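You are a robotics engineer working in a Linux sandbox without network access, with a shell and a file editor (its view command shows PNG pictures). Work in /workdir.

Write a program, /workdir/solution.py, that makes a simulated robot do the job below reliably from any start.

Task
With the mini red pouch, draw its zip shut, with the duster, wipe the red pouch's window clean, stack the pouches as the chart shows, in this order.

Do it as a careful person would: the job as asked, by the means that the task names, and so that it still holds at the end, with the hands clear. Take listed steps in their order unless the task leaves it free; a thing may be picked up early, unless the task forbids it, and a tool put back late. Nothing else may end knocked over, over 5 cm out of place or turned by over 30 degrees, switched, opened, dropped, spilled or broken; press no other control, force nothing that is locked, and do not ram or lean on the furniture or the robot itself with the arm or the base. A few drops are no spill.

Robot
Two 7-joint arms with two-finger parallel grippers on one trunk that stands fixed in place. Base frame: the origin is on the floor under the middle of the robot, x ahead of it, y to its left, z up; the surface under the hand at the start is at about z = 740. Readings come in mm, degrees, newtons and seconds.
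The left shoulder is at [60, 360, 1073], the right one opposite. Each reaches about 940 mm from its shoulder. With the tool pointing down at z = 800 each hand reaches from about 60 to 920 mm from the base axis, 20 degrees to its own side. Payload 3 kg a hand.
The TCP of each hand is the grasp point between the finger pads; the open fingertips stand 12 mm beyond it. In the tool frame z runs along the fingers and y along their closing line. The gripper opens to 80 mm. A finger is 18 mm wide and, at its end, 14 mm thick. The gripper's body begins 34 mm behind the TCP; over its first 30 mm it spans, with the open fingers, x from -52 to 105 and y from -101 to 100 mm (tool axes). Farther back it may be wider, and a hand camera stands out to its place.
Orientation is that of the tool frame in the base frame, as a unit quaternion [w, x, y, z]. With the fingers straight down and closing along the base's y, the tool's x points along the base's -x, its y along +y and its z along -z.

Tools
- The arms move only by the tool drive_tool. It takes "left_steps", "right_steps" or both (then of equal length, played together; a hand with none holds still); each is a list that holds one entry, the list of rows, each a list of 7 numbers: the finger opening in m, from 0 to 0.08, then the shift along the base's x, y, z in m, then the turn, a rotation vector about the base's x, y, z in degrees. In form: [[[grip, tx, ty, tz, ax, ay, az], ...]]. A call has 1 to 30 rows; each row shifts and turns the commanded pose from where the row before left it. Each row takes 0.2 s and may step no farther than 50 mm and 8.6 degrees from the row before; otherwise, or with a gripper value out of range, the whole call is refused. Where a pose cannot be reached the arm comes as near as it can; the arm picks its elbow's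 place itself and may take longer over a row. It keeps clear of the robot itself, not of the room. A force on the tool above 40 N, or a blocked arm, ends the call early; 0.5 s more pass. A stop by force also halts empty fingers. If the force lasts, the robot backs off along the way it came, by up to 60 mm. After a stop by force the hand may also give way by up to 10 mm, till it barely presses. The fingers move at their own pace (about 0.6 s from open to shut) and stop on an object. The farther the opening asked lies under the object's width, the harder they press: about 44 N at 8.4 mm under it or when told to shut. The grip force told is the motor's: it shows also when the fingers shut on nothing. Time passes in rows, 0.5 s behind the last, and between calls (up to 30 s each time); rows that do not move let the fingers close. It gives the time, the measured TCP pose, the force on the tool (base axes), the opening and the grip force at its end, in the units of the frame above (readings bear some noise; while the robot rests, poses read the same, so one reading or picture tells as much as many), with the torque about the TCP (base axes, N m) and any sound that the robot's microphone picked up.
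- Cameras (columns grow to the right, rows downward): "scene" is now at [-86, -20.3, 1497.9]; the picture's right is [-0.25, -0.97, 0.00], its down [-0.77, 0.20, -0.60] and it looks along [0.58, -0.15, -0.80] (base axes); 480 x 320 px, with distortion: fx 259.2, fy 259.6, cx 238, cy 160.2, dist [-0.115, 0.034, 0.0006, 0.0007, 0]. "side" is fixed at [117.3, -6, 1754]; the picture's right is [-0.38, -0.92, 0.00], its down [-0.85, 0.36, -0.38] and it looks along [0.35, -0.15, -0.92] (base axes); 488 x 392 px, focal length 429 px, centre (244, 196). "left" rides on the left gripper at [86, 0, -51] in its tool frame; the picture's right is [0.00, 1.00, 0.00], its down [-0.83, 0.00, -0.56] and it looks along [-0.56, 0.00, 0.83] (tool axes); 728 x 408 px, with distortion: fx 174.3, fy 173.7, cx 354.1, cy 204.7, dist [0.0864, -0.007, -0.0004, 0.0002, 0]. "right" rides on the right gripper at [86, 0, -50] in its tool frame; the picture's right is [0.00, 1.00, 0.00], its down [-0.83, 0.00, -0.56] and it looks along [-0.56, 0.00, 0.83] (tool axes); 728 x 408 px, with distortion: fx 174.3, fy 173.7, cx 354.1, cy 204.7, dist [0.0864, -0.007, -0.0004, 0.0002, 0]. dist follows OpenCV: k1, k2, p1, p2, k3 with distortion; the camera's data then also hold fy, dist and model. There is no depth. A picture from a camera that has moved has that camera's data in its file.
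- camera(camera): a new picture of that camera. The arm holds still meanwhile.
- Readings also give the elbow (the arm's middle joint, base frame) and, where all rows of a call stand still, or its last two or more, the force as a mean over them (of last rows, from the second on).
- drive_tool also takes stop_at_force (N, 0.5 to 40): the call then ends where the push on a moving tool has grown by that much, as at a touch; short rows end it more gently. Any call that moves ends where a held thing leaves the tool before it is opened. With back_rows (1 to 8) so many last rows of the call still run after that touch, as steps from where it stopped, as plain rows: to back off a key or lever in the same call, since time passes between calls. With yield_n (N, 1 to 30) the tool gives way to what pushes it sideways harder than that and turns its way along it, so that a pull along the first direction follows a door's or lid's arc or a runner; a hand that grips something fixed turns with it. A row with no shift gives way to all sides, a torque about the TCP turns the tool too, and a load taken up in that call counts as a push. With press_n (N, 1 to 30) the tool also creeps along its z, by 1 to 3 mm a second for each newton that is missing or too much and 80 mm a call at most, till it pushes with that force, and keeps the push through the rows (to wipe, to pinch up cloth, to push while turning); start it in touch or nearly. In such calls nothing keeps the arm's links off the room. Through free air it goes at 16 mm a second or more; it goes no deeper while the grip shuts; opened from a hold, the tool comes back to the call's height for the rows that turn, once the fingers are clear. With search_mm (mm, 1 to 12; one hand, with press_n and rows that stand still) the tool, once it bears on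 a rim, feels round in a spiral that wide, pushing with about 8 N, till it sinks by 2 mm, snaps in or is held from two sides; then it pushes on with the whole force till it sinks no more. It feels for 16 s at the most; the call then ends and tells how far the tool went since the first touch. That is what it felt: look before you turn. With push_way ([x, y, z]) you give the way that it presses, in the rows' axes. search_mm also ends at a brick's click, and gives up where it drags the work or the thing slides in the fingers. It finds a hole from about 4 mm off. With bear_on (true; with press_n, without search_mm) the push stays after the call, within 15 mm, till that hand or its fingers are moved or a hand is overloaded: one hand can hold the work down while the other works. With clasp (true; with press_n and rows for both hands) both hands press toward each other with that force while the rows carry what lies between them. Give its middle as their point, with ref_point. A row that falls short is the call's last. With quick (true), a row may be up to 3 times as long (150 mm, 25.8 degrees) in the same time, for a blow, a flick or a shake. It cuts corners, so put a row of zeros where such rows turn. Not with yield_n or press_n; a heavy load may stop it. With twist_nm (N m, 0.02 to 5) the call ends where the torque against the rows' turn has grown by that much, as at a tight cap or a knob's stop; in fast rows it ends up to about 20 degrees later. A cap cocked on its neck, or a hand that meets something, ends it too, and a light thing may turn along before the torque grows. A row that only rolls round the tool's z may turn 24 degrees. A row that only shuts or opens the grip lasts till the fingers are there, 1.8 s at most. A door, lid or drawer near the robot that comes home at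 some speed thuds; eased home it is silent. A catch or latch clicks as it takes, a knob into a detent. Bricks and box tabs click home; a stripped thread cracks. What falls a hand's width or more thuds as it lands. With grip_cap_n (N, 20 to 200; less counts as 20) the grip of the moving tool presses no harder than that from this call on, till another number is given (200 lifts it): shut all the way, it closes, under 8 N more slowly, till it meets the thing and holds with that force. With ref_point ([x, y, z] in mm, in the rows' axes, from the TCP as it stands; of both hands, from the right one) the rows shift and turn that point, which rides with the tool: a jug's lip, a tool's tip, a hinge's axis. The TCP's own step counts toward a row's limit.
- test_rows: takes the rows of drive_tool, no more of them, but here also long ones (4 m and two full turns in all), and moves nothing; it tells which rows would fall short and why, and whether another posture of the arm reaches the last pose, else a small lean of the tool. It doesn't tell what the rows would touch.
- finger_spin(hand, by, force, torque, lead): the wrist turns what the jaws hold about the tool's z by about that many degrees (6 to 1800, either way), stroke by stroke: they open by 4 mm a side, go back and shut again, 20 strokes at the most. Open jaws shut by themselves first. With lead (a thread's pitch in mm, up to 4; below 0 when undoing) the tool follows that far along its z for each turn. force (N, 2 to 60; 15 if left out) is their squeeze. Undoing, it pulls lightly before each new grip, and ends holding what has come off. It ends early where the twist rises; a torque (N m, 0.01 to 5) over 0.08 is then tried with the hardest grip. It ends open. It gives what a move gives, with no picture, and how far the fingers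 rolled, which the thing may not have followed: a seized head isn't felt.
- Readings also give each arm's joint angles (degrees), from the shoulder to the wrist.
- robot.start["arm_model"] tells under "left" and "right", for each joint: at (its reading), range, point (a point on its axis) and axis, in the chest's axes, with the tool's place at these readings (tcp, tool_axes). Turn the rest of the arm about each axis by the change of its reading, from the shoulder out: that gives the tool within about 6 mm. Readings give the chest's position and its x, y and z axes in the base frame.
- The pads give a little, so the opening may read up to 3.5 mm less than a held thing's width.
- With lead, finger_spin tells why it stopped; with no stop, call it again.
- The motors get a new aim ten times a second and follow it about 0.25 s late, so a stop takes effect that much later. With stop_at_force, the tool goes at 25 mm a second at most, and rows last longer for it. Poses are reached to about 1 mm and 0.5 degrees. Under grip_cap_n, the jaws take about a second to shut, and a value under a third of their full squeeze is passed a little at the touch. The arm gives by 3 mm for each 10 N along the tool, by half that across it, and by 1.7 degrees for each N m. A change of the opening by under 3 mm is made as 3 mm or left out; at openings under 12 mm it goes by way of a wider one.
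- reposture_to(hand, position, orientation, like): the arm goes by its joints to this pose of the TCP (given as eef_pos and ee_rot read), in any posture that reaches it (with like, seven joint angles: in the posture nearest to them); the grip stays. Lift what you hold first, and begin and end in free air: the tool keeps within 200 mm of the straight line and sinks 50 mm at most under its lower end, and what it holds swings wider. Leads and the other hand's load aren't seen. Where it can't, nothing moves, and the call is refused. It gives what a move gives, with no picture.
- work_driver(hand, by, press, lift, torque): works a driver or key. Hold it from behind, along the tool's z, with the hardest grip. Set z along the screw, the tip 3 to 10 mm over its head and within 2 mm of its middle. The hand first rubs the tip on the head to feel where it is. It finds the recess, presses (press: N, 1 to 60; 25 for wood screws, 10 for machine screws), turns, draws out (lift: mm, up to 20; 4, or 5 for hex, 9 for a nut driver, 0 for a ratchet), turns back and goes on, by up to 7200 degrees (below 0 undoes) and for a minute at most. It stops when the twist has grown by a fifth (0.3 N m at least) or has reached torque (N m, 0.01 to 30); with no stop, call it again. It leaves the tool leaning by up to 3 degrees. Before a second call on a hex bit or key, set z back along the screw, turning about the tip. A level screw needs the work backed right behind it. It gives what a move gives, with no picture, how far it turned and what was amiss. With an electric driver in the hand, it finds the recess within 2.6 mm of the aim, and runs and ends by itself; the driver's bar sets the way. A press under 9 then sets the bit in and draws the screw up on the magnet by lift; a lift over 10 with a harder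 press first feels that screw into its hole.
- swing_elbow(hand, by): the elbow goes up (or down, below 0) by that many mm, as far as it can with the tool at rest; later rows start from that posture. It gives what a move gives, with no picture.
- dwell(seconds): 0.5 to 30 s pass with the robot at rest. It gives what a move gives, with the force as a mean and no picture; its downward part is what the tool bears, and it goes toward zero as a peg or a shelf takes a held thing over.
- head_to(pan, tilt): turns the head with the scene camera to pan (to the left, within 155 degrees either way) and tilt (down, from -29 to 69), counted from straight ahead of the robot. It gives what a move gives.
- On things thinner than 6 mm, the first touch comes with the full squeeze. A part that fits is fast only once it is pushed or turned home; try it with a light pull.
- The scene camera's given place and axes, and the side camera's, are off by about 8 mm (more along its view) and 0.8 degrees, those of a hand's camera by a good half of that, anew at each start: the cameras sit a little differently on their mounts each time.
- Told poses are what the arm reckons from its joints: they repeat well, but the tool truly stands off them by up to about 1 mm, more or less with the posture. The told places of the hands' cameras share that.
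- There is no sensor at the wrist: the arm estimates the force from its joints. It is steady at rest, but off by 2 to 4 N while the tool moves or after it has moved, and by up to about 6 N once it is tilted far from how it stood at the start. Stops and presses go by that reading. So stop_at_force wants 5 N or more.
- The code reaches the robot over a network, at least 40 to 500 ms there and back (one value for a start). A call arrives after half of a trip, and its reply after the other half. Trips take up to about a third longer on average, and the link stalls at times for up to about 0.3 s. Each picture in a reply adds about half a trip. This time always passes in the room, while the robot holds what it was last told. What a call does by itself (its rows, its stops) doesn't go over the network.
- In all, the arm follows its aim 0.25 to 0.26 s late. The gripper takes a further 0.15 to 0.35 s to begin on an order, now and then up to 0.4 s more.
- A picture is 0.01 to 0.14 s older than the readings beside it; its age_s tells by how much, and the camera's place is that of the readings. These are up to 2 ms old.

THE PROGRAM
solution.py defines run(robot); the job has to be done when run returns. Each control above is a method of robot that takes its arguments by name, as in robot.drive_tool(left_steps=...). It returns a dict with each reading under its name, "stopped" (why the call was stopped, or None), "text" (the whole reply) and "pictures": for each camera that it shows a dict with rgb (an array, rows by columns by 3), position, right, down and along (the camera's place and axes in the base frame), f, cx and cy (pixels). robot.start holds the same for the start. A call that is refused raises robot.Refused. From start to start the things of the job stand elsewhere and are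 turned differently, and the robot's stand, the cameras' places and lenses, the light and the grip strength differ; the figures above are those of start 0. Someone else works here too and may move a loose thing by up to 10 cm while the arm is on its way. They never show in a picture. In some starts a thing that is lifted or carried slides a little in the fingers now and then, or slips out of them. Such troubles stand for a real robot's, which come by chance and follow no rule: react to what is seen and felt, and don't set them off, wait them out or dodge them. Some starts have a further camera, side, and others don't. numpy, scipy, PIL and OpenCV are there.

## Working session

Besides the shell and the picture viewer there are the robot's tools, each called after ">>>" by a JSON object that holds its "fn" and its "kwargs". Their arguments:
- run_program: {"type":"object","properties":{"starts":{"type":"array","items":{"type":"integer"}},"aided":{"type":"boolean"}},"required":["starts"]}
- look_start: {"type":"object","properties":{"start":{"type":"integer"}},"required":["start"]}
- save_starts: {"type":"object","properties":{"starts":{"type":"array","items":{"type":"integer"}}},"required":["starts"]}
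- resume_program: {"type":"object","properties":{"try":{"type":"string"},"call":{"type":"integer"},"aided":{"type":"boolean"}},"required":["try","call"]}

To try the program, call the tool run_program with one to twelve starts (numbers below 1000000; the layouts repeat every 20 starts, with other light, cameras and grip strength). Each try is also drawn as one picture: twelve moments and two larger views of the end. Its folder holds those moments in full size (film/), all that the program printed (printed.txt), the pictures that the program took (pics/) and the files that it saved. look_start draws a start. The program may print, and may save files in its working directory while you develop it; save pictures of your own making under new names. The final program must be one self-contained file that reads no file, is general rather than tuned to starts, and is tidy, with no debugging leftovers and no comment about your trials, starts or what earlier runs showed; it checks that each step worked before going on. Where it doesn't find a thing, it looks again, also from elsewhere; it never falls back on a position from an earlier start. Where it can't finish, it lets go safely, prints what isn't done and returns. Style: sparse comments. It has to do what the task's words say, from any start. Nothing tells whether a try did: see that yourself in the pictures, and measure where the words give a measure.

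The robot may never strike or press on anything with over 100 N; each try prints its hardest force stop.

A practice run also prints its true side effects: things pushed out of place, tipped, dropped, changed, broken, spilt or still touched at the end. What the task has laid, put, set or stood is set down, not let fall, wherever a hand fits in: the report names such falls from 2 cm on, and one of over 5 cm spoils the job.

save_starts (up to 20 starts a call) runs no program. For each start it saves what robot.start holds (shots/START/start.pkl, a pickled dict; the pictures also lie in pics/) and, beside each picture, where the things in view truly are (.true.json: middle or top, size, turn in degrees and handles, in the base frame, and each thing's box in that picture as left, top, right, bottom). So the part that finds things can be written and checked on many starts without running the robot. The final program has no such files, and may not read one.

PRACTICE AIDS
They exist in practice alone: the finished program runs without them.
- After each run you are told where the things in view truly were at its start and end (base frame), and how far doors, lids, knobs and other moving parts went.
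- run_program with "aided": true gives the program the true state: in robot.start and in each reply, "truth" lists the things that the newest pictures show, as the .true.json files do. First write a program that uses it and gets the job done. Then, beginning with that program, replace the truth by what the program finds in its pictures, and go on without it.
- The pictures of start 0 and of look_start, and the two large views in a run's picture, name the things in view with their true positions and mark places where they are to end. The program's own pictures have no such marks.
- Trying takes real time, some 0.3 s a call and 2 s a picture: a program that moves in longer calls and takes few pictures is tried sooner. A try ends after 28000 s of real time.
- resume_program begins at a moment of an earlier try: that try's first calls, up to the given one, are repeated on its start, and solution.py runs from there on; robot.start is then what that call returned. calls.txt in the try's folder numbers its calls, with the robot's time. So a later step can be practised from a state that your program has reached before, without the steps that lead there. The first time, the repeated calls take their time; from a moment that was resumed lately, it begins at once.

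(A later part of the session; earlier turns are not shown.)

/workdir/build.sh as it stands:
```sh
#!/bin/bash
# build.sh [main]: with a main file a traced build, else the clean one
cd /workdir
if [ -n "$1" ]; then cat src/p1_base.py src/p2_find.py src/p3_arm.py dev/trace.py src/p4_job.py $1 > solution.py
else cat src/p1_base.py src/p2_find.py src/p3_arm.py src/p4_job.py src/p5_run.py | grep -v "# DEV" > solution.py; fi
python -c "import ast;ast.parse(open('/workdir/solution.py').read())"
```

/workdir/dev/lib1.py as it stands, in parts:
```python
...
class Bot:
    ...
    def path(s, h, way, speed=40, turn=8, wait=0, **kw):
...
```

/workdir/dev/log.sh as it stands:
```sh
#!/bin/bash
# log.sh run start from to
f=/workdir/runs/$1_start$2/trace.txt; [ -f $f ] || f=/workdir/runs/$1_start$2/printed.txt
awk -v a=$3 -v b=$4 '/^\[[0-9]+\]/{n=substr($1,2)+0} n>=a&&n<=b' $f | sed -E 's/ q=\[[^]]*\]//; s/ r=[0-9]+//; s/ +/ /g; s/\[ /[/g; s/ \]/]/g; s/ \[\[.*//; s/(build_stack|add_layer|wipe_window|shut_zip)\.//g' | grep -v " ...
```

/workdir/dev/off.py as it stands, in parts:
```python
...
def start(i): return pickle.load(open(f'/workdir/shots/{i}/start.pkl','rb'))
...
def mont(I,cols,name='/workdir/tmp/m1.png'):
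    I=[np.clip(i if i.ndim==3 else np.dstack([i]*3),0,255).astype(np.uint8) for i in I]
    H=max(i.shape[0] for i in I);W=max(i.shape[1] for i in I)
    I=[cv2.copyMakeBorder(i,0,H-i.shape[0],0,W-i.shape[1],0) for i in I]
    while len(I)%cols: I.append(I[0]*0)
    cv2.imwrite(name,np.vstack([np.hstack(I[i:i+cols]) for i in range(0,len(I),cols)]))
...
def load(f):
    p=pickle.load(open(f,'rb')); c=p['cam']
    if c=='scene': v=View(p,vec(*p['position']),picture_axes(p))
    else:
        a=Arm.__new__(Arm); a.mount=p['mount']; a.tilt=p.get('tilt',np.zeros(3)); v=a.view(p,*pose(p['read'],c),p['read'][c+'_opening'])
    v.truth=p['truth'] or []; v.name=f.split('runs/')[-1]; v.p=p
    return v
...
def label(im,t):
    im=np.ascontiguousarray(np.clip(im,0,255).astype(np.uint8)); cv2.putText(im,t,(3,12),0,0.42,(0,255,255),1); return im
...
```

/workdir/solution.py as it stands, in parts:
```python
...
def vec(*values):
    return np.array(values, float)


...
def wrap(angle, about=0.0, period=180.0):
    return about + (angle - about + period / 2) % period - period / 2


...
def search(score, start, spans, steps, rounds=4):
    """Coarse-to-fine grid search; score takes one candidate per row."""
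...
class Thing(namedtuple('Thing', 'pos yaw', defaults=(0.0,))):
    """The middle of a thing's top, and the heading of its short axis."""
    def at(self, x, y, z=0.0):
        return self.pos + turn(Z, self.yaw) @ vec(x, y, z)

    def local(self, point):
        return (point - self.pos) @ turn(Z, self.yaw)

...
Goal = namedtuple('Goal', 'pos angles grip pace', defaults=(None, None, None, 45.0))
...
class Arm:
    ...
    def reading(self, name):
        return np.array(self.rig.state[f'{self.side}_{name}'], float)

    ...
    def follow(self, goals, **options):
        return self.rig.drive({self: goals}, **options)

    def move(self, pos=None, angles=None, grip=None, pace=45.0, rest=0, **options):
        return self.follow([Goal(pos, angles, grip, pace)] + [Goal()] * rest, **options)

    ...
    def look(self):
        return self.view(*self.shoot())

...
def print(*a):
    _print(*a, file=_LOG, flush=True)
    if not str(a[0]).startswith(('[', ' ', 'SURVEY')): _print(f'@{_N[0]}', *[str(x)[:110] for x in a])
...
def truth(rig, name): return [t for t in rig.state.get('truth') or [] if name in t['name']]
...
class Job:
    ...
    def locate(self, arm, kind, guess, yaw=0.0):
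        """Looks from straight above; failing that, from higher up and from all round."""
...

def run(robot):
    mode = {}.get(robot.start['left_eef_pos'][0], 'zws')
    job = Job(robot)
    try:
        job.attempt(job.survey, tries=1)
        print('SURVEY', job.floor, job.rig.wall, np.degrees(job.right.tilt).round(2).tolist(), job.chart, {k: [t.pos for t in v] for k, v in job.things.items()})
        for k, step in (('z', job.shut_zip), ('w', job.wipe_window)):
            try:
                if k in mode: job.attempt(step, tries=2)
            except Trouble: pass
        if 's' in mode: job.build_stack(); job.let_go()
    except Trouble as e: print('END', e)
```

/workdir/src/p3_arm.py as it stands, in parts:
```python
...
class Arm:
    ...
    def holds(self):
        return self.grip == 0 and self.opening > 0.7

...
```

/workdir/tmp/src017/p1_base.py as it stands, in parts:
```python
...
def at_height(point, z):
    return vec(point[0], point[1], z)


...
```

>>> {"fn": "run_program", "kwargs": {"starts": [1,3,6,8,9,10,13,14,15,17], "aided": true}}

```text
start 1: the program ran to its end; ended at 561 s after 308 calls; force stops 0; side effects: none; picture: runs/019_start1/film.png
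truly, at the start (base frame, mm): mini red pouch middle [417.0, -92.0, 768.0]; duster middle [420.0, -320.0, 751.0], its own corners [[469.0, -372.0, 750.0], [470.0, -267.0, 750.0], [371.0, -268.0, 750.0], [370.0, -372.0, 750.0]], 100% lying open; packing card middle [575.0, -344.0, 804.0], turned 0.0 degrees; packing card middle [575.0, -380.0, 804.0], turned 0.0 degrees; packing card middle [575.0, -416.0, 804.0], turned 0.0 degrees; packing card middle [575.0, -452.0, 804.0], turned 0.0 degrees; mini blue pouch middle [430.0, 178.0, 761.0]; mini blue pouch middle [595.0, 203.0, 761.0]; mini blue pouch middle [595.0, 16.0, 761.0]; white stacking plate middle [646.0, -189.0, 753.0], turned 94.0 degrees; pouch batch board middle [505.0, -90.0, 755.0], turned -90.0 degrees
truly, at the end (base frame, mm): mini red pouch middle [492.0, -97.0, 767.0]; duster middle [430.0, -321.0, 755.0], its own corners [[477.0, -363.0, 752.0], [472.0, -272.0, 751.0], [409.0, -281.0, 750.0], [392.0, -350.0, 750.0]], 74% lying open; packing card middle [645.0, -192.0, 834.0], turned 94.0 degrees; packing card middle [670.0, -192.0, 781.0], turned 103.0 degrees; packing card middle [654.0, -189.0, 758.0], turned 96.0 degrees; packing card middle [646.0, -189.0, 808.0], turned 91.0 degrees; mini blue pouch middle [651.0, -191.0, 821.0]; mini blue pouch middle [679.0, -197.0, 794.0]; mini blue pouch middle [674.0, -193.0, 770.0]; white stacking plate middle [646.0, -189.0, 753.0], turned 94.0 degrees; door lever middle [772.0, 562.0, 1021.0], turned to -0.0 degrees (shut 0.0, open 40.0); door middle [772.0, 850.0, 999.0], turned to 0.0 degrees (shut 0.0, open 100.0)
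truly, parts that move: door lever turns from 0 (shut) to 40 (open) degrees: -0 at the start, -0 to -0 on the way, -0 at the end; door turns from 0 (shut) to 100 (open) degrees: 0 at the start, 0 to 0 on the way, 0 at the end
@137 LAYER card [-9.4 -1.3] 1.0
@146 LAYER again [-1.1  0.1] 0.5
@162 LAYER blue [0.4 0.3] -0.8
@183 LAYER card [-24.   -0.6] 0.2
@190 LAYER again [ 0.3 -0.8] 0.2
@206 LAYER blue [0.4 0.3] -3.8
@230 LAYER card [-35.8  -0.5] 0.0
@237 LAYER again [-0.8 -0.3] 0.0
@252 LAYER blue [-2.3 -0.6] 0.0
@275 LAYER card [-20.    0.1] 1.5
@282 LAYER again [-0.9 -2.3] -0.2
@286 add_layer: the pouch is not between the fingers
@295 add_layer: the pouch is not between the fingers
@304 add_layer: the pouch is not between the fingers
@308 END the pouch is not between the fingers

start 3: the program ran to its end; ended at 704 s after 344 calls; force stops 0; side effects: none; picture: runs/019_start3/film.png
truly, at the start (base frame, mm): mini red pouch middle [417.0, -192.0, 768.0]; duster middle [420.0, -420.0, 751.0], its own corners [[469.0, -472.0, 750.0], [470.0, -367.0, 750.0], [371.0, -368.0, 750.0], [370.0, -472.0, 750.0]], 100% lying open; packing card middle [575.0, -444.0, 804.0], turned 0.0 degrees; packing card middle [575.0, -480.0, 804.0], turned 0.0 degrees; packing card middle [575.0, -516.0, 804.0], turned 0.0 degrees; packing card middle [575.0, -552.0, 804.0], turned 0.0 degrees; mini blue pouch middle [430.0, 78.0, 761.0]; mini blue pouch middle [595.0, 103.0, 761.0]; mini blue pouch middle [595.0, -84.0, 761.0]; white stacking plate middle [602.0, -316.0, 753.0], turned -164.0 degrees; pouch batch board middle [505.0, -190.0, 755.0], turned -90.0 degrees
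truly, at the end (base frame, mm): mini red pouch middle [426.0, -167.0, 767.0]; duster middle [428.0, -412.0, 757.0], its own corners [[466.0, -430.0, 750.0], [462.0, -385.0, 750.0], [429.0, -378.0, 761.0], [396.0, -441.0, 770.0]], 50% lying open; packing card middle [638.0, -408.0, 785.0], turned -10.0 degrees; packing card middle [598.0, -308.0, 788.0], turned 19.0 degrees; packing card middle [603.0, -320.0, 758.0], turned 17.0 degrees; packing card middle [638.0, -392.0, 787.0], turned -6.0 degrees; mini blue pouch middle [624.0, -358.0, 815.0]; mini blue pouch middle [591.0, -312.0, 803.0]; mini blue pouch middle [598.0, -320.0, 770.0]; white stacking plate middle [602.0, -316.0, 753.0], turned -164.0 degrees; door lever middle [772.0, 462.0, 1021.0], turned to -0.0 degrees (shut 0.0, open 40.0); door middle [772.0, 750.0, 999.0], turned to 0.0 degrees (shut 0.0, open 100.0)
truly, parts that move: door lever turns from 0 (shut) to 40 (open) degrees: -0 at the start, -0 to -0 on the way, -0 at the end; door turns from 0 (shut) to 100 (open) degrees: 0 at the start, 0 to 0 on the way, 0 at the end
@52 shut_zip: the slider is not at its end
@90 shut_zip: the pull is not between the fingers
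@176 LAYER card [12.6  0.7] -0.5
@185 LAYER again [ 0.6 -0.6] -0.2
@199 LAYER blue [ 1.8 -2.1] -1.5
@219 LAYER card [-0.7 -0.7] 0.2
@233 LAYER blue [ 3.5 -3. ] -1.5
@261 add_layer: the card thing was not found
@294 LAYER card [74. 13.] -28.0
@315 add_layer: the blue thing was not found
@328 add_layer: the blue thing was not found
@341 add_layer: the blue thing was not found
@344 END the blue thing was not found

start 6: the program ran to its end; ended at 628 s after 373 calls; force stops 0; side effects: none; picture: runs/019_start6/film.png
truly, at the start (base frame, mm): mini red pouch middle [467.0, -42.0, 768.0]; duster middle [470.0, -270.0, 751.0], its own corners [[519.0, -322.0, 750.0], [520.0, -217.0, 750.0], [421.0, -218.0, 750.0], [420.0, -322.0, 750.0]], 100% lying open; packing card middle [625.0, -293.0, 804.0], turned 0.0 degrees; packing card middle [625.0, -329.0, 804.0], turned 0.0 degrees; packing card middle [625.0, -365.0, 804.0], turned 0.0 degrees; packing card middle [625.0, -401.0, 804.0], turned 0.0 degrees; mini blue pouch middle [480.0, 228.0, 761.0]; mini blue pouch middle [645.0, 253.0, 761.0]; mini blue pouch middle [645.0, 66.0, 761.0]; white stacking plate middle [668.0, -141.0, 753.0], turned -102.0 degrees; pouch batch board middle [555.0, -40.0, 755.0], turned -90.0 degrees
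truly, at the end (base frame, mm): mini red pouch middle [478.0, -22.0, 767.0]; duster middle [479.0, -271.0, 754.0], its own corners [[523.0, -324.0, 752.0], [519.0, -219.0, 751.0], [444.0, -250.0, 750.0], [444.0, -297.0, 761.0]], 77% lying open; packing card middle [694.0, -144.0, 786.0], turned 95.0 degrees; packing card middle [702.0, -140.0, 781.0], turned 90.0 degrees; packing card middle [672.0, -141.0, 758.0], turned 78.0 degrees; packing card middle [685.0, -128.0, 784.0], turned 72.0 degrees; mini blue pouch middle [480.0, 228.0, 761.0]; mini blue pouch middle [683.0, -144.0, 800.0]; mini blue pouch middle [716.0, -151.0, 770.0]; white stacking plate middle [668.0, -141.0, 753.0], turned -102.0 degrees
truly, parts that move: door lever turns from 0 (shut) to 40 (open) degrees: -0 at the start, -0 to -0 on the way, -0 at the end
@59 shut_zip: the slider is not at its end
@85 shut_zip: the pull is not between the fingers
@171 LAYER card [13.  2.] -1.2
@180 LAYER again [-0.4 -0.1] -0.2
@194 LAYER blue [ 1.4 -1.2] -1.2
@223 add_layer: the card thing was not found
@255 add_layer: the card thing was not found
@280 LAYER card [-15.8  -5.5] 10.5
@287 LAYER again [22.2  3.1] 17.2
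@318 LAYER blue [ 1.7 -0.6] 0.0
@330 add_layer: the rack thing was not found
@347 add_layer: the rack thing was not found
@369 add_layer: no card is between the fingers
@373 END no card is between the fingers

start 8: the program ran to its end; ended at 541 s after 314 calls; force stops 0; side effects: none; picture: runs/019_start8/film.png
truly, at the start (base frame, mm): mini red pouch middle [367.0, -92.0, 768.0]; duster middle [370.0, -320.0, 751.0], its own corners [[419.0, -372.0, 750.0], [420.0, -267.0, 750.0], [321.0, -268.0, 750.0], [320.0, -372.0, 750.0]], 100% lying open; packing card middle [525.0, -344.0, 804.0], turned 0.0 degrees; packing card middle [525.0, -380.0, 804.0], turned 0.0 degrees; packing card middle [525.0, -416.0, 804.0], turned 0.0 degrees; packing card middle [525.0, -452.0, 804.0], turned 0.0 degrees; mini blue pouch middle [380.0, 178.0, 761.0]; mini blue pouch middle [545.0, 203.0, 761.0]; mini blue pouch middle [545.0, 16.0, 761.0]; white stacking plate middle [556.0, -199.0, 753.0], turned 45.0 degrees; pouch batch board middle [455.0, -90.0, 755.0], turned -90.0 degrees
truly, at the end (base frame, mm): mini red pouch middle [378.0, -72.0, 767.0]; duster middle [373.0, -327.0, 755.0], its own corners [[417.0, -376.0, 750.0], [417.0, -283.0, 750.0], [319.0, -290.0, 750.0], [353.0, -344.0, 753.0]], 77% lying open; packing card middle [560.0, -206.0, 810.0], turned 45.0 degrees; packing card middle [556.0, -203.0, 785.0], turned 47.0 degrees; packing card middle [562.0, -203.0, 758.0], turned 46.0 degrees; packing card middle [559.0, -202.0, 782.0], turned 53.0 degrees; mini blue pouch middle [556.0, -201.0, 824.0]; mini blue pouch middle [554.0, -207.0, 798.0]; mini blue pouch middle [567.0, -218.0, 770.0]; white stacking plate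 middle [561.0, -203.0, 753.0], turned 45.0 degrees; door lever middle [722.0, 562.0, 1021.0], turned to -0.0 degrees (shut 0.0, open 40.0); door middle [722.0, 850.0, 999.0], turned to 0.0 degrees (shut 0.0, open 100.0)
truly, parts that move: door lever turns from 0 (shut) to 40 (open) degrees: -0 at the start, -0 to -0 on the way, -0 at the end; door turns from 0 (shut) to 100 (open) degrees: 0 at the start, 0 to 0 on the way, 0 at the end
@135 LAYER card [17.9  0.5] -0.5
@144 LAYER again [-0.3  0.8] 0.8
@158 LAYER blue [ 1.7 -1.7] -1.5
@188 add_layer: the card thing was not found
@213 LAYER card [-23.8   0.4] 0.2
@220 LAYER again [0.5 0. ] 0.8
@234 LAYER blue [-0.4 -3.3] -3.0
@256 LAYER card [-16.4   0.2] -1.8
@263 LAYER again [-0.   1.1] -0.2
@275 LAYER blue [ 0.3 -0.8] -0.5
@285 add_layer: the rack thing was not found
@298 add_layer: the rack thing was not found
@311 add_layer: the rack thing was not found
@314 END the rack thing was not found

start 9: the program ran to its end; ended at 757 s after 415 calls; force stops 0; side effects: none; picture: runs/019_start9/film.png
truly, at the start (base frame, mm): mini red pouch middle [567.0, -42.0, 768.0]; duster middle [570.0, -270.0, 751.0], its own corners [[619.0, -322.0, 750.0], [620.0, -217.0, 750.0], [521.0, -218.0, 750.0], [520.0, -322.0, 750.0]], 100% lying open; packing card middle [725.0, -293.0, 804.0], turned 0.0 degrees; packing card middle [725.0, -329.0, 804.0], turned 0.0 degrees; packing card middle [725.0, -365.0, 804.0], turned 0.0 degrees; packing card middle [725.0, -401.0, 804.0], turned 0.0 degrees; mini blue pouch middle [580.0, 228.0, 761.0]; mini blue pouch middle [745.0, 253.0, 761.0]; mini blue pouch middle [745.0, 66.0, 761.0]; white stacking plate middle [740.0, -145.0, 753.0], turned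 -90.0 degrees; pouch batch board middle [655.0, -40.0, 755.0], turned -90.0 degrees
truly, at the end (base frame, mm): mini red pouch middle [729.0, -143.0, 852.0]; duster middle [580.0, -273.0, 756.0], its own corners [[618.0, -322.0, 751.0], [629.0, -236.0, 750.0], [549.0, -250.0, 750.0], [541.0, -306.0, 752.0]], 69% lying open; packing card middle [771.0, -142.0, 836.0], turned 91.0 degrees; packing card middle [743.0, -141.0, 783.0], turned 90.0 degrees; packing card middle [743.0, -146.0, 758.0], turned 90.0 degrees; packing card middle [747.0, -144.0, 809.0], turned 89.0 degrees; mini blue pouch middle [770.0, -145.0, 821.0]; mini blue pouch middle [741.0, -145.0, 796.0]; mini blue pouch middle [752.0, -149.0, 772.0]; white stacking plate middle [740.0, -145.0, 753.0], turned -90.0 degrees
truly, parts that move: door lever turns from 0 (shut) to 40 (open) degrees: -0 at the start, -0 to -0 on the way, -0 at the end
@76 shut_zip: the pull was not found
@136 shut_zip: the slider is not at its end
@221 LAYER card [11.1  1.2] 0.2
@230 LAYER again [ 1.9 -1.1] -0.5
@243 LAYER blue [1.5 0. ] -1.0
@265 LAYER card [-14.3   3.7] 0.8
@272 LAYER again [1.1 3. ] -0.5
@301 LAYER blue [-2.7 -0.8] -1.2
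@321 LAYER card [-14.2   3.2] -0.5
@328 LAYER again [0.7 2.6] -0.2
@340 LAYER blue [-2.6 -1.2] -0.8
@366 LAYER card [-12.3   3.9] -0.2
@373 LAYER again [-0.4  3.4] 0.0
@377 add_layer: the pouch is not between the fingers
@398 add_layer: reposture_to was refused: it found no way there; nothing moved
@411 add_layer: the red thing was not found
@414 END the red thing was not found

start 10: the program ran to its end; ended at 662 s after 333 calls; force stops 0; side effects: none; picture: runs/019_start10/film.png
truly, at the start (base frame, mm): mini red pouch middle [517.0, -92.0, 768.0]; duster middle [520.0, -320.0, 751.0], its own corners [[569.0, -372.0, 750.0], [570.0, -268.0, 750.0], [471.0, -268.0, 750.0], [470.0, -372.0, 750.0]], 100% lying open; packing card middle [675.0, -344.0, 804.0], turned 0.0 degrees; packing card middle [675.0, -380.0, 804.0], turned 0.0 degrees; packing card middle [675.0, -416.0, 804.0], turned 0.0 degrees; packing card middle [675.0, -452.0, 804.0], turned 0.0 degrees; mini blue pouch middle [530.0, 178.0, 761.0]; mini blue pouch middle [695.0, 203.0, 761.0]; mini blue pouch middle [695.0, 16.0, 761.0]; white stacking plate middle [690.0, -195.0, 753.0], turned -90.0 degrees; pouch batch board middle [605.0, -90.0, 755.0], turned -90.0 degrees
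truly, at the end (base frame, mm): mini red pouch middle [694.0, -203.0, 854.0]; duster middle [511.0, -334.0, 756.0], its own corners [[562.0, -347.0, 750.0], [558.0, -322.0, 750.0], [466.0, -294.0, 750.0], [500.0, -350.0, 750.0]], 53% lying open; packing card middle [681.0, -199.0, 835.0], turned 92.0 degrees; packing card middle [696.0, -193.0, 807.0], turned 91.0 degrees; packing card middle [692.0, -194.0, 758.0], turned 90.0 degrees; packing card middle [692.0, -194.0, 782.0], turned 91.0 degrees; mini blue pouch middle [685.0, -197.0, 820.0]; mini blue pouch middle [701.0, -203.0, 795.0]; mini blue pouch middle [714.0, -196.0, 770.0]; white stacking plate middle [690.0, -195.0, 753.0], turned -90.0 degrees
truly, parts that move: door lever turns from 0 (shut) to 40 (open) degrees: -0 at the start, -0 to -0 on the way, -0 at the end
@52 shut_zip: the slider is not at its end
@78 shut_zip: the pull is not between the fingers
@170 LAYER card [17.2 -0.2] 0.0
@179 LAYER again [-0.4  0.4] -0.2
@193 LAYER blue [ 1.5 -0.4] 0.0
@213 LAYER card [-23.4   0.9] -0.5
@220 LAYER again [0.8 1.5] 0.8
@249 LAYER blue [-3.4  0. ] -3.0
@271 LAYER card [-21.5  -3.3] -6.5
@278 LAYER again [0.3 4.3] 1.0
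@290 LAYER blue [-6.5 -3. ] -4.8
@312 LAYER card [-6.3 -6.3] 6.5
@324 LAYER red [  4.4 -23.3] -26.2
@330 LAYER again [ 7.4 -4.2] -27.8

start 13: the program ran to its end; ended at 598 s after 330 calls; force stops 0; side effects: none; picture: runs/019_start13/film.png
truly, at the start (base frame, mm): mini red pouch middle [467.0, -142.0, 768.0]; duster middle [470.0, -370.0, 751.0], its own corners [[519.0, -422.0, 750.0], [520.0, -317.0, 750.0], [421.0, -318.0, 750.0], [420.0, -422.0, 750.0]], 100% lying open; packing card middle [625.0, -393.0, 804.0], turned 0.0 degrees; packing card middle [625.0, -429.0, 804.0], turned 0.0 degrees; packing card middle [625.0, -465.0, 804.0], turned 0.0 degrees; packing card middle [625.0, -501.0, 804.0], turned 0.0 degrees; mini blue pouch middle [480.0, 128.0, 761.0]; mini blue pouch middle [645.0, 153.0, 761.0]; mini blue pouch middle [645.0, -34.0, 761.0]; white stacking plate middle [640.0, -245.0, 753.0], turned -90.0 degrees; pouch batch board middle [555.0, -140.0, 755.0], turned -90.0 degrees
truly, at the end (base frame, mm): mini red pouch middle [523.0, -110.0, 767.0]; duster middle [478.0, -367.0, 757.0], its own corners [[526.0, -403.0, 750.0], [514.0, -342.0, 750.0], [458.0, -327.0, 761.0], [471.0, -384.0, 751.0]], 62% lying open; packing card middle [639.0, -245.0, 835.0], turned 89.0 degrees; packing card middle [643.0, -245.0, 783.0], turned 90.0 degrees; packing card middle [641.0, -245.0, 758.0], turned 90.0 degrees; packing card middle [641.0, -247.0, 809.0], turned 89.0 degrees; mini blue pouch middle [638.0, -250.0, 822.0]; mini blue pouch middle [640.0, -248.0, 796.0]; mini blue pouch middle [642.0, -249.0, 771.0]; white stacking plate middle [640.0, -245.0, 753.0], turned -90.0 degrees; door lever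 middle [822.0, 512.0, 1021.0], turned to -0.0 degrees (shut 0.0, open 40.0)
truly, parts that move: door lever turns from 0 (shut) to 40 (open) degrees: -0 at the start, -0 to -0 on the way, -0 at the end
@52 shut_zip: the slider is not at its end
@157 LAYER card [18.5 -1.8] -0.2
@166 LAYER again [ 1.5 -0.4] -0.2
@180 LAYER blue [ 1.5 -1.9] -0.8
@200 LAYER card [-11.1  -0.9] -0.2
@207 LAYER again [ 1.5 -0.7] -0.5
@221 LAYER blue [-1.5 -0.4] -1.0
@241 LAYER card [-16.2  -5.3] 1.8
@248 LAYER again [ 0.1 -5. ] -0.2
@260 LAYER blue [-2.6 -2.7] -0.5
@282 LAYER card [-16.9   0.9] -1.2
@289 LAYER again [-0.4  0.7] 0.5
@293 add_layer: the pouch is not between the fingers
@302 add_layer: the pouch is not between the fingers
@327 add_layer: the red thing was not found
@330 END the red thing was not found

start 14: the program ran to its end; ended at 698 s after 320 calls; force stops 0; side effects: none; picture: runs/019_start14/film.png
truly, at the start (base frame, mm): mini red pouch middle [417.0, -142.0, 768.0]; duster middle [420.0, -370.0, 751.0], its own corners [[469.0, -422.0, 750.0], [470.0, -317.0, 750.0], [371.0, -318.0, 750.0], [370.0, -422.0, 750.0]], 100% lying open; packing card middle [575.0, -394.0, 804.0], turned 0.0 degrees; packing card middle [575.0, -430.0, 804.0], turned 0.0 degrees; packing card middle [575.0, -466.0, 804.0], turned 0.0 degrees; packing card middle [575.0, -502.0, 804.0], turned 0.0 degrees; mini blue pouch middle [430.0, 128.0, 761.0]; mini blue pouch middle [595.0, 153.0, 761.0]; mini blue pouch middle [595.0, -34.0, 761.0]; white stacking plate middle [590.0, -245.0, 753.0], turned -90.0 degrees; pouch batch board middle [505.0, -140.0, 755.0], turned -90.0 degrees
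truly, at the end (base frame, mm): mini red pouch middle [583.0, -287.0, 855.0]; duster middle [421.0, -378.0, 759.0], its own corners [[442.0, -422.0, 751.0], [473.0, -358.0, 750.0], [400.0, -366.0, 750.0], [384.0, -382.0, 750.0]], 49% lying open; packing card middle [575.0, -287.0, 836.0], turned 91.0 degrees; packing card middle [578.0, -288.0, 808.0], turned 90.0 degrees; packing card middle [579.0, -284.0, 758.0], turned 91.0 degrees; packing card middle [578.0, -287.0, 783.0], turned 91.0 degrees; mini blue pouch middle [576.0, -291.0, 796.0]; mini blue pouch middle [574.0, -290.0, 821.0]; mini blue pouch middle [578.0, -288.0, 771.0]; white stacking plate middle [576.0, -283.0, 753.0], turned -89.0 degrees; door lever middle [772.0, 512.0, 1021.0], turned to -0.0 degrees (shut 0.0, open 40.0); door middle [772.0, 800.0, 999.0], turned to 0.0 degrees (shut 0.0, open 100.0)
truly, parts that move: door lever turns from 0 (shut) to 40 (open) degrees: -0 at the start, -0 to -0 on the way, -0 at the end; door turns from 0 (shut) to 100 (open) degrees: 0 at the start, 0 to 0 on the way, 0 at the end
@52 shut_zip: the slider is not at its end
@77 shut_zip: the arm fell 7 mm short
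@165 LAYER card [11.1 -2.4] 0.8
@174 LAYER again [ 2.4 -0. ] 0.2
@188 LAYER blue [ 1.6 -1.1] -1.0
@208 LAYER card [-11.5  -1.8] -0.2
@215 LAYER again [ 1.1 -2.8] 0.8
@228 LAYER blue [-1.9 -2.6] -0.5
@250 LAYER card [-12.9  -3. ] 0.2
@257 LAYER again [ 0.7 -3.1] 0.2
@270 LAYER blue [-2.7 -2.6] -1.2
@292 LAYER card [-17.   -0.3] 0.5
@299 LAYER again [ 0.7 -0.4] 0.5
@311 LAYER red [  4.  -24.3] -25.8
@317 LAYER again [ 6.1 -1.7] -22.8

start 15: the program ran to its end; ended at 776 s after 376 calls; force stops 0; side effects: none; picture: runs/019_start15/film.png
truly, at the start (base frame, mm): mini red pouch middle [417.0, -42.0, 768.0]; duster middle [420.0, -270.0, 751.0], its own corners [[469.0, -322.0, 750.0], [470.0, -217.0, 750.0], [371.0, -218.0, 750.0], [370.0, -322.0, 750.0]], 100% lying open; packing card middle [575.0, -294.0, 804.0], turned 0.0 degrees; packing card middle [575.0, -330.0, 804.0], turned 0.0 degrees; packing card middle [575.0, -366.0, 804.0], turned 0.0 degrees; packing card middle [575.0, -402.0, 804.0], turned 0.0 degrees; mini blue pouch middle [430.0, 228.0, 761.0]; mini blue pouch middle [595.0, 253.0, 761.0]; mini blue pouch middle [595.0, 66.0, 761.0]; white stacking plate middle [590.0, -145.0, 753.0], turned -90.0 degrees; pouch batch board middle [505.0, -40.0, 755.0], turned -90.0 degrees
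truly, at the end (base frame, mm): mini red pouch middle [609.0, -140.0, 843.0]; duster middle [435.0, -263.0, 757.0], its own corners [[470.0, -300.0, 759.0], [476.0, -228.0, 750.0], [418.0, -243.0, 750.0], [400.0, -313.0, 752.0]], 54% lying open; packing card middle [680.0, -138.0, 831.0], turned 91.0 degrees; packing card middle [644.0, -142.0, 806.0], turned 83.0 degrees; packing card middle [667.0, -146.0, 779.0], turned 91.0 degrees; packing card middle [594.0, -146.0, 758.0], turned 90.0 degrees; mini blue pouch middle [678.0, -139.0, 816.0]; mini blue pouch middle [643.0, -142.0, 794.0]; mini blue pouch middle [679.0, -151.0, 765.0]; white stacking plate middle [590.0, -145.0, 753.0], turned -90.0 degrees; door lever middle [772.0, 612.0, 1021.0], turned to -0.0 degrees (shut 0.0, open 40.0)
truly, parts that move: door lever turns from 0 (shut) to 40 (open) degrees: -0 at the start, -0 to -0 on the way, -0 at the end
@52 shut_zip: the slider is not at its end
@78 shut_zip: the pull is not between the fingers
@164 LAYER card [17.2 -1.2] 0.0
@173 LAYER again [ 1.1 -1.9] 0.0
@187 LAYER blue [ 2.2 -0.4] 0.0
@207 LAYER card [-11.9   0.4] -0.2
@214 LAYER again [0.4 1.5] 0.2
@245 LAYER blue [-1.5 -0.7] -2.8
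@265 LAYER card [-15.7  -4.5] 2.5
@272 LAYER again [ 0.8 -4.2] 0.5
@284 LAYER blue [0.7 3. ] 0.8
@312 LAYER card [-13.4  -2.8] -0.8
@319 LAYER again [ 1.1 -2.3] 1.0
@323 add_layer: the pouch is not between the fingers
@348 add_layer: the red thing was not found
@373 add_layer: the red thing was not found
@376 END the red thing was not found

start 17: the program ran to its end; ended at 655 s after 332 calls; force stops 0; side effects: none; picture: runs/019_start17/film.png
truly, at the start (base frame, mm): mini red pouch middle [417.0, -42.0, 768.0]; duster middle [420.0, -270.0, 751.0], its own corners [[469.0, -322.0, 750.0], [470.0, -218.0, 750.0], [371.0, -218.0, 750.0], [370.0, -322.0, 750.0]], 100% lying open; packing card middle [575.0, -294.0, 804.0], turned 0.0 degrees; packing card middle [575.0, -330.0, 804.0], turned 0.0 degrees; packing card middle [575.0, -366.0, 804.0], turned 0.0 degrees; packing card middle [575.0, -402.0, 804.0], turned 0.0 degrees; mini blue pouch middle [430.0, 228.0, 761.0]; mini blue pouch middle [595.0, 253.0, 761.0]; mini blue pouch middle [595.0, 66.0, 761.0]; white stacking plate middle [590.0, -145.0, 753.0], turned -90.0 degrees; pouch batch board middle [505.0, -40.0, 755.0], turned -90.0 degrees
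truly, at the end (base frame, mm): mini red pouch middle [599.0, -142.0, 855.0]; duster middle [425.0, -268.0, 757.0], its own corners [[485.0, -287.0, 750.0], [461.0, -239.0, 750.0], [374.0, -256.0, 752.0], [393.0, -319.0, 750.0]], 66% lying open; packing card middle [594.0, -143.0, 834.0], turned 89.0 degrees; packing card middle [593.0, -147.0, 808.0], turned 89.0 degrees; packing card middle [591.0, -145.0, 758.0], turned 90.0 degrees; packing card middle [593.0, -145.0, 783.0], turned 90.0 degrees; mini blue pouch middle [593.0, -152.0, 821.0]; mini blue pouch middle [592.0, -148.0, 796.0]; mini blue pouch middle [591.0, -148.0, 771.0]; white stacking plate middle [590.0, -145.0, 753.0], turned -90.0 degrees; door lever middle [772.0, 611.0, 1021.0], turned to -0.0 degrees (shut 0.0, open 40.0)
truly, parts that move: door lever turns from 0 (shut) to 40 (open) degrees: -0 at the start, -0 to -0 on the way, -0 at the end
@52 shut_zip: the slider is not at its end
@157 LAYER card [22.8  0. ] -0.2
@166 LAYER again [0.  0.4] -0.2
@180 LAYER blue [ 1.5 -0.7] -0.5
@200 LAYER card [-11.1   0.7] 0.0
@207 LAYER again [1.1 0.8] -0.5
@238 LAYER blue [-0.4 -0.8] -1.2
@260 LAYER card [-15.4   1.3] 1.2
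@267 LAYER again [ 1.7 -3. ] -0.2
@279 LAYER blue [0.7 0. ] -0.5
@301 LAYER card [-16.3   6. ] -3.5
@308 LAYER again [0.7 6.1] 0.2
@312 add_layer: the pouch is not between the fingers
@329 LAYER red [5.7 0. ] 1.2
```

```bash
cd /workdir && cat > dev/tl.sh <<'E'
#!/bin/bash
# tl.sh run start from to [filter]: compact log with truth on the same line
/workdir/dev/log.sh $1 $2 $3 $4 200 | grep -vE "${5:-xxxx}" | sed -E 's/t=[0-9.]+ //; s/ g=[0-9.]+//; s/ e=[0-9.]+//; s/ T packing card /C/; s/ T mini blue pouch /B/; s/ T mini red pouch /R/; s/ T white stacking plate /P/; s/ T duster /D/; s/\.0\b//g; s/, /,/g' | sed -E "${F:-s/ F=\[[^]]*\]//}" | awk '/^\[/{printf "\n%s",$0; next}{printf " |%s",$0}'; echo
E
chmod +x dev/tl.sh; dev/tl.sh 019 6 201 212 "find"; dev/tl.sh 019 13 187 205 "find|swing"; dev/tl.sh 019 1 217 235 "find|swing"
```

```text
[201] lay_card.swing r [680.5 -143.6 980.6] a=[77 0 22] o=1.5 |C[692,-145,951] 77 68 
[203] lay_card r [679.4 -143.7 866.5] a=[77 0 22] o=1.5 |C[691,-145,837] 77 68 
[204] lay_card r [679.4 -143.7 866.5] a=[77 0 22] o=13.4 |C[689,-145,833] 77 66 
[205] lay_card r [672. -142.1 881.7] a=[77 0 22] o=79.6 |C[688,-145,833] 77 65 
[206] lay_card r [661.7 -139.5 870.] a=[77 0 22] o=79.6
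[207] lay_card r [652.8 -137.1 857.6] a=[77 0 22] o=79.6
[208] lay_card r [646.1 -136.1 843.4] a=[77 0 22] o=79.6
[209] lay_card r [641.6 -134.2 831.] a=[77 0 22] o=79.7 |C[685,-143,827] 77 62  |B[673,-144,771] 784
[210] lay_card r [651.2 -137.5 804.3] a=[77 0 22] o=79.6 |C[695,-145,802] 77 49  |C[671,-141,758] 78 0  |B[689,-151,771] 782
[211] lay_card r [634.2 -133.3 790.9] a=[77 0 0] o=79.6 |C[669,-138,779] 77 13  |B[675,-148,770] 784
[212] locate.rise r [633.5 -133.9 903.] a=[77 0 0] o=79.6 |C[675,-139,803] 78 48  |B[669,-148,771] 782
 |C[665,-247,952] 89 68 
[189] lay_card r [652.3 -247.2 865.9] a=[89 0 22] o=1.5 |C[664,-247,837] 89 68 
[190] lay_card r [652.3 -247.3 865.9] a=[89 0 22] o=13.4 |C[662,-247,833] 89 65 
[191] lay_card r [645.4 -247.3 881.3] a=[89 0 22] o=79.6 |C[650,-247,823] 89 46 
[192] lay_card r [633.3 -246.2 869.9] a=[89 0 22] o=79.6 |C[644,-247,816] 89 37 
[193] lay_card r [624.4 -246.7 857.] a=[89 0 22] o=79.6 |C[644,-247,816] 89 35 
[194] lay_card r [617.8 -247.1 842.5] a=[89 0 22] o=79.6
[195] lay_card r [613.7 -246.9 828.4] a=[89 0 22] o=79.6
[196] lay_card r [622.9 -247. 803.9] a=[89 0 22] o=79.6 |C[644,-247,784] 89 0 
[197] lay_card r [607.9 -246. 793.5] a=[89 0 0] o=80.1 |C[630,-246,782] 89 1  |B[639,-249,770] 781
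[198] locate.rise r [605.6 -246.9 902.] a=[89 0 0] o=79.6 |C[630,-247,784] 89 0  |LAYER card [-11.1 -0.9] -0.2
[202] square_up r [557.1 -246.3 822.5] a=[-1 0 0] o=49.6
[203] square_up r [572.3 -246.5 821.7] a=[-1 0 0] o=49.6 |C[642,-247,784] 89 0  |B[642,-249,771] 782
[204] locate.rise r [572.3 -246.6 903.4] a=[-1 0 0] o=49.6

[217] lay_card r [645.8 -189.6 892.7] a=[92 0 22] o=13.7 |C[655,-189,862] 92 64 
[218] lay_card r [638.5 -189.7 908.5] a=[92 0 22] o=79.7 |C[655,-189,861] 93 63 
[219] lay_card r [626.9 -190.6 896.3] a=[92 0 22] o=79.7
[220] lay_card r [618.3 -190.7 884.2] a=[92 0 22] o=79.7
[221] lay_card r [611.6 -191.5 869.7] a=[92 0 22] o=79.7
[222] lay_card r [607. -191.3 856.4] a=[92 0 22] o=79.9 |C[652,-189,853] 93 61  |B[649,-191,796] 809
[223] lay_card r [628.2 -190.2 830.5] a=[92 0 22] o=79.7 |C[670,-192,782] 104 3  |C[637,-188,820] 88 13  |B[666,-195,798] 813 |B[673,-193,770] 783
[224] lay_card r [599.1 -191.6 817.4] a=[92 0 0] o=79.8 |C[669,-192,781] 104 2  |C[609,-188,812] 88 14  |B[656,-197,793] 807
[225] locate.rise r [598.6 -192.3 903.7] a=[92 0 0] o=79.7 |C[611,-191,812] 92 5  |B[655,-198,796] 809 |LAYER card [-35.8 -0.5] 0
[232] square_up r [537.5 -194.9 849.] a=[2 0 0] o=49.6
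[233] square_up r [577. -193.3 849.1] a=[2 0 0] o=49.6 |C[646,-190,813] 92 7  |B[679,-197,795] 809
[234] locate.rise r [577.4 -193.4 904.4] a=[2 0 0] o=49.6
```

```bash
cd /workdir && cat > dev/rv.py <<'E'
# rv.py RUN_startN call body.py -> solution.py that revives the job's knowledge from that run and calls main(job)
import sys,glob,pickle,re,os,numpy as np
run,call,body=sys.argv[1],int(sys.argv[2]),sys.argv[3]
M={};T={}
for f in sorted(glob.glob(f'/workdir/runs/{run}/*.pkl')):
    n=int(os.path.basename(f)[:3])
    if n>max(call,21): break
    p=pickle.load(open(f,'rb'))
    if p['cam']!='scene': M[p['cam']]=(p['mount'].tolist(),p['tilt'].tolist())
tr=open(f'/workdir/runs/{run}/trace.txt').read()
m=re.search(r'SURVEY (\S+) (\S+) \[.*?\] (\[.*?\]) (\{.*\})',tr)
things=eval(m[4].replace('array','list'))
for l in tr.split(f'[{call+1}] ')[0].splitlines():
    k=re.search(r'find (red|duster) \[(.*?)\]',l)
    if k: things[k[1]]=[list(map(float,k[2].split()))]
open('/workdir/dev/m4.py','w').write(open(body).read()+f'''

def run(robot):
    Arm.calibrate = lambda *a: None
    robot.start['pictures'] = dict(left=1, right=1)
    job = Job(robot)
    for side, (mount, tilt) in {M}.items():
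        arm = getattr(job, side); arm.mount, arm.tilt = vec(*mount), vec(*tilt); arm.grip = 0 if arm.opening < 6 else round(arm.opening)
    job.floor, job.rig.wall, job.chart = {m[1]}, {m[2]}, {m[3]}
    job.rig.clear = job.floor + 155
    job.things = {{k: [Thing(vec(*p)) for p in v] for k, v in {things}.items()}}
    try: main(job)
    except Trouble as e: print('END', e)
''')
os.system('/workdir/build.sh dev/m4.py')
E
grep -E "^\[1(1[5-9]|2[0-3])\]" runs/019_start1/trace.txt | cut -c1-70; cat > tmp/b.py <<'E'

def main(job):
    arm = job.right
    for y, depth, x, grip in ((0, 12, -44.5, 30), (0, 5.5, -44.5, 30), (10, 5.5, -44.5, 30), (-10, 5.5, -44.5, 30), (0, 1, -44.5, 30), (0, 5.5, -50, 30), (0, 5.5, -52, 50), (0, 18, -44.5, 30)):
        red = job.things['red'][0] = job.locate(arm, 'red', job.things['red'][0], 90.0)
        pos, angles = red.at(x, y, -depth), (wrap(red.yaw) + 90, 0, 0)
        arm.follow([Goal(pos + Z * 80, angles, grip, 25), Goal(pos + Z * 30, pace=20), Goal(pos, pace=8)])
        f = arm.reading('contact_force')[2]
        job.rig.tag = 'a'; arm.look()
        arm.move(grip=0, rest=3, grip_cap_n=20)
        job.rig.tag = 'b'; arm.look()
        print('P', y, depth, x, grip, 'F', f, 'o', arm.opening, red.local(vec(*truth(job.rig, 'red')[0]['centre'])))
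        arm.move(grip=24, rest=2)
        arm.move(pos + Z * 50, pace=8)
E
python dev/rv.py 019_start1 115 tmp/b.py
```

```text
[115] t=225.5 r=890 build_stack.add_layer.take_card r [ 575.2 -416.8  
[116] t=228.3 r=894 build_stack.add_layer.take_card r [ 576.2 -416.7  
[117] t=230.4 r=899 build_stack.add_layer.take_card r [ 576.1 -416.6  
[118] t=232.6 r=904 build_stack.add_layer.take_card r [ 575.8 -416.6  
[119] t=234.2 r=908 add_layer.lay_card.swing r [ 577.  -302.8  980.8] 
[120] t=235.8 r=912 add_layer.lay_card.swing r [ 622.7 -189.2  980.5] 
[121] pic right build_stack.add_layer.lay_card
[122] t=237.6 r=919 build_stack.add_layer.lay_card r [ 621.6 -189.7  8
[123] t=244.1 r=931 build_stack.add_layer.lay_card r [ 622.6 -189.6  8
```

>>> {"fn": "resume_program", "kwargs": {"try": "019_start1", "call": 115, "aided": true}}

```text
start 1: the program ran to its end; ended at 338 s after 78 calls; force stops 0; side effects: batch red is still touched; picture: runs/020_start1/film.png
truly, at the start (base frame, mm): mini red pouch middle [417.0, -92.0, 768.0]; duster middle [420.0, -320.0, 751.0], its own corners [[469.0, -372.0, 750.0], [470.0, -267.0, 750.0], [371.0, -268.0, 750.0], [370.0, -372.0, 750.0]], 100% lying open; packing card middle [575.0, -344.0, 804.0], turned 0.0 degrees; packing card middle [575.0, -380.0, 804.0], turned 0.0 degrees; packing card middle [575.0, -416.0, 804.0], turned 0.0 degrees; packing card middle [575.0, -452.0, 804.0], turned 0.0 degrees; mini blue pouch middle [430.0, 178.0, 761.0]; mini blue pouch middle [595.0, 203.0, 761.0]; mini blue pouch middle [595.0, 16.0, 761.0]; white stacking plate middle [646.0, -189.0, 753.0], turned 94.0 degrees; pouch batch board middle [505.0, -90.0, 755.0], turned -90.0 degrees
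truly, at the end (base frame, mm): mini red pouch middle [517.0, -75.0, 765.0]; duster middle [430.0, -321.0, 755.0], its own corners [[477.0, -363.0, 752.0], [472.0, -272.0, 751.0], [409.0, -281.0, 750.0], [392.0, -350.0, 750.0]], 74% lying open; packing card middle [575.0, -345.0, 804.0], turned 0.0 degrees; packing card middle [575.0, -381.0, 804.0], turned 0.0 degrees; packing card middle [575.0, -417.0, 804.0], turned 0.0 degrees; packing card middle [575.0, -453.0, 804.0], turned 0.0 degrees; mini blue pouch middle [430.0, 178.0, 761.0]; mini blue pouch middle [595.0, 203.0, 761.0]; mini blue pouch middle [617.0, 26.0, 761.0]; white stacking plate middle [646.0, -189.0, 753.0], turned 94.0 degrees; pouch batch board middle [505.0, -90.0, 755.0], turned -90.0 degrees; door lever middle [772.0, 562.0, 1021.0], turned to -0.0 degrees (shut 0.0, open 40.0); door middle [772.0, 850.0, 999.0], turned to 0.0 degrees (shut 0.0, open 100.0)
truly, parts that move: door lever turns from 0 (shut) to 40 (open) degrees: -0 at the start, -0 to -0 on the way, -0 at the end; door turns from 0 (shut) to 100 (open) degrees: 0 at the start, 0 to 0 on the way, 0 at the end
@7 P 0 12 -44.5 30 F 5.9 o 0.0 [  2.7   2.7 -18.1]
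@17 P 0 5.5 -44.5 30 F 3.3 o 0.0 [  9.3   3.2 -19.1]
@27 P 10 5.5 -44.5 30 F 6.2 o 2.9 [ -7.1   1.5 -19.1]
@37 P -10 5.5 -44.5 30 F 5.5 o 0.0 [  9.2   3.1 -19.1]
@47 P 0 1 -44.5 30 F 1.7 o 2.8 [ -6.9   2.  -19.1]
@57 P 0 5.5 -50 30 F 2.8 o 2.7 [  6.8   3.  -19.1]
@67 P 0 5.5 -52 50 F 2.4 o 2.7 [  2.9   3.5 -20.1]
@77 P 0 18 -44.5 30 F 7.0 o 3.1 [ -7.6   1.7 -21.1]
@78 END the arm fell 8 mm short
```

```bash
cd /workdir && cat > tmp/z2.py <<'E'
exec(open('/workdir/dev/off.py').read())
I=[]
for f in sorted(glob.glob('runs/020_start1/*_[ab].pkl')):
    v=load(f); I.append(label(cv2.resize(v.rgb[200:340,270:440,::-1]*1.5,None,fx=2,fy=2,interpolation=cv2.INTER_CUBIC),v.name[11:25]))
mont(I,4)
E
python tmp/z2.py; grep -E "find red" runs/020_start1/trace.txt | cut -c1-60; grep -n "617, 26" -B2 runs/020_start1/trace.txt | cut -c1-100 | head -4; grep -n "T mini blue pouch \[61[0-9], 2" -B1 runs/019_start1/trace.txt | cut -c1-100 | head -3
```

```text
    >> find red [427.9 -71.2 785.1] yaw -8.8 q=0.90 (guess [
    >> find red [449.4 -74.  785.1] yaw -7.5 q=0.97 (guess [
    >> find red [462.9 -74.4 785.1] yaw -7.5 q=0.91 (guess [
    >> find red [464.5 -75.9 785.1] yaw -7.8 q=0.89 (guess [
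    >> find red [477.6 -77.8 785.1] yaw -6.8 q=0.96 (guess [
    >> find red [479.9 -78.1 785.1] yaw -7.2 q=0.96 (guess [
    >> find red [498.8 -79.2 785.1] yaw -5.2 q=0.94 (guess [
    >> find red [514.5 -78.1 785.1] yaw -3.2 q=0.94 (guess [
126-[78] t=337.6 r=883 main r [473.9 -73.4 774.3] a=[87  0  0] e=8.4 F=[-2.2 -1.1  5.2] o=23.8 g=0.0
127-        T mini red pouch [517, -75, 765]   786.0 [[464, -141], [555, -151], [567, -11], [458, -1
128:        T mini blue pouch [617, 26, 761]   773.0 [[559, 87], [587, -50], [676, -33], [647, 106]]
```

View /workdir/tmp/m1.png

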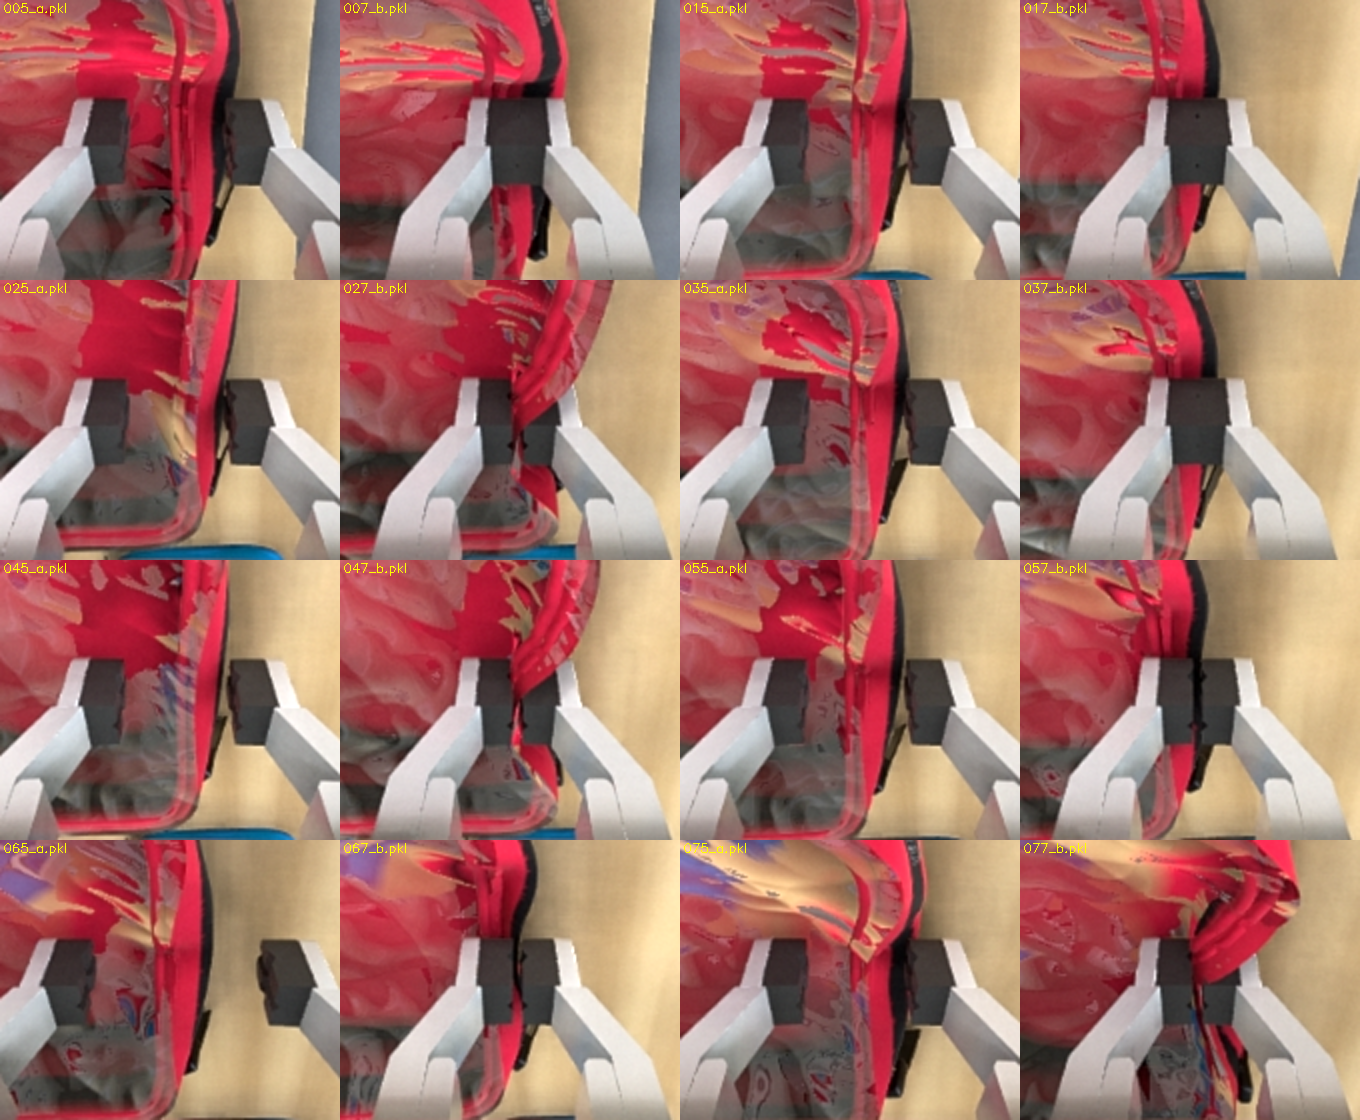

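```bash
cd /workdir && cat > tmp/b.py <<'E'

def main(job):
    arm = job.right
    spot = Thing(at_height(job.things['red'][0].pos, job.floor))
    for y in (0, -5, 5):
      for depth, x, grip in ((1, -44.5, 32), (1, -41, 44), (-2, -44.5, 36), (4, -36, 54)):
        red = job.things['red'][0] = job.locate(arm, 'red', job.things['red'][0], 90.0)
        pos, angles = red.at(x, y, -depth), (wrap(red.yaw) + 90, 0, 0)
        arm.follow([Goal(pos + Z * 80, angles, grip, 25), Goal(pos + Z * 30, pace=20), Goal(pos, pace=8)])
        f = arm.reading('contact_force')[2]
        arm.move(grip=0, rest=3, grip_cap_n=20)
        job.rig.tag = 'b'; arm.look()
        c = lambda: vec(*truth(job.rig, 'red')[0]['centre'])
        out = ['P', y, depth, x, grip, 'F', f, 'o', arm.opening, red.local(c())[:2]]
        if arm.holds():
            arm.follow([Goal(pos + X * 10 + Z * 40, pace=10), Goal(pos + X * 20 + Z * 120, pace=18), Goal(), Goal()])
            out += ['hang', (c() - arm.pos).round()]
            pos = spot.at(x - 2, y, 36 - depth)
            arm.follow([Goal(pos + X * ahead + Z * up, (90, 0, 0), pace=pace) for ahead, up, pace in ((12, 105, 15), (12, 60, 8), (8, 40, 7), (2, 20, 7), (0, 7, 5))])
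        arm.move(grip=28, rest=2)
        arm.move(pos + Z * 40, pace=6)
        print(*out, 'end', spot.local(c())[:2].round())
E
python dev/rv.py 019_start1 115 tmp/b.py
```

```text
(no output)
```

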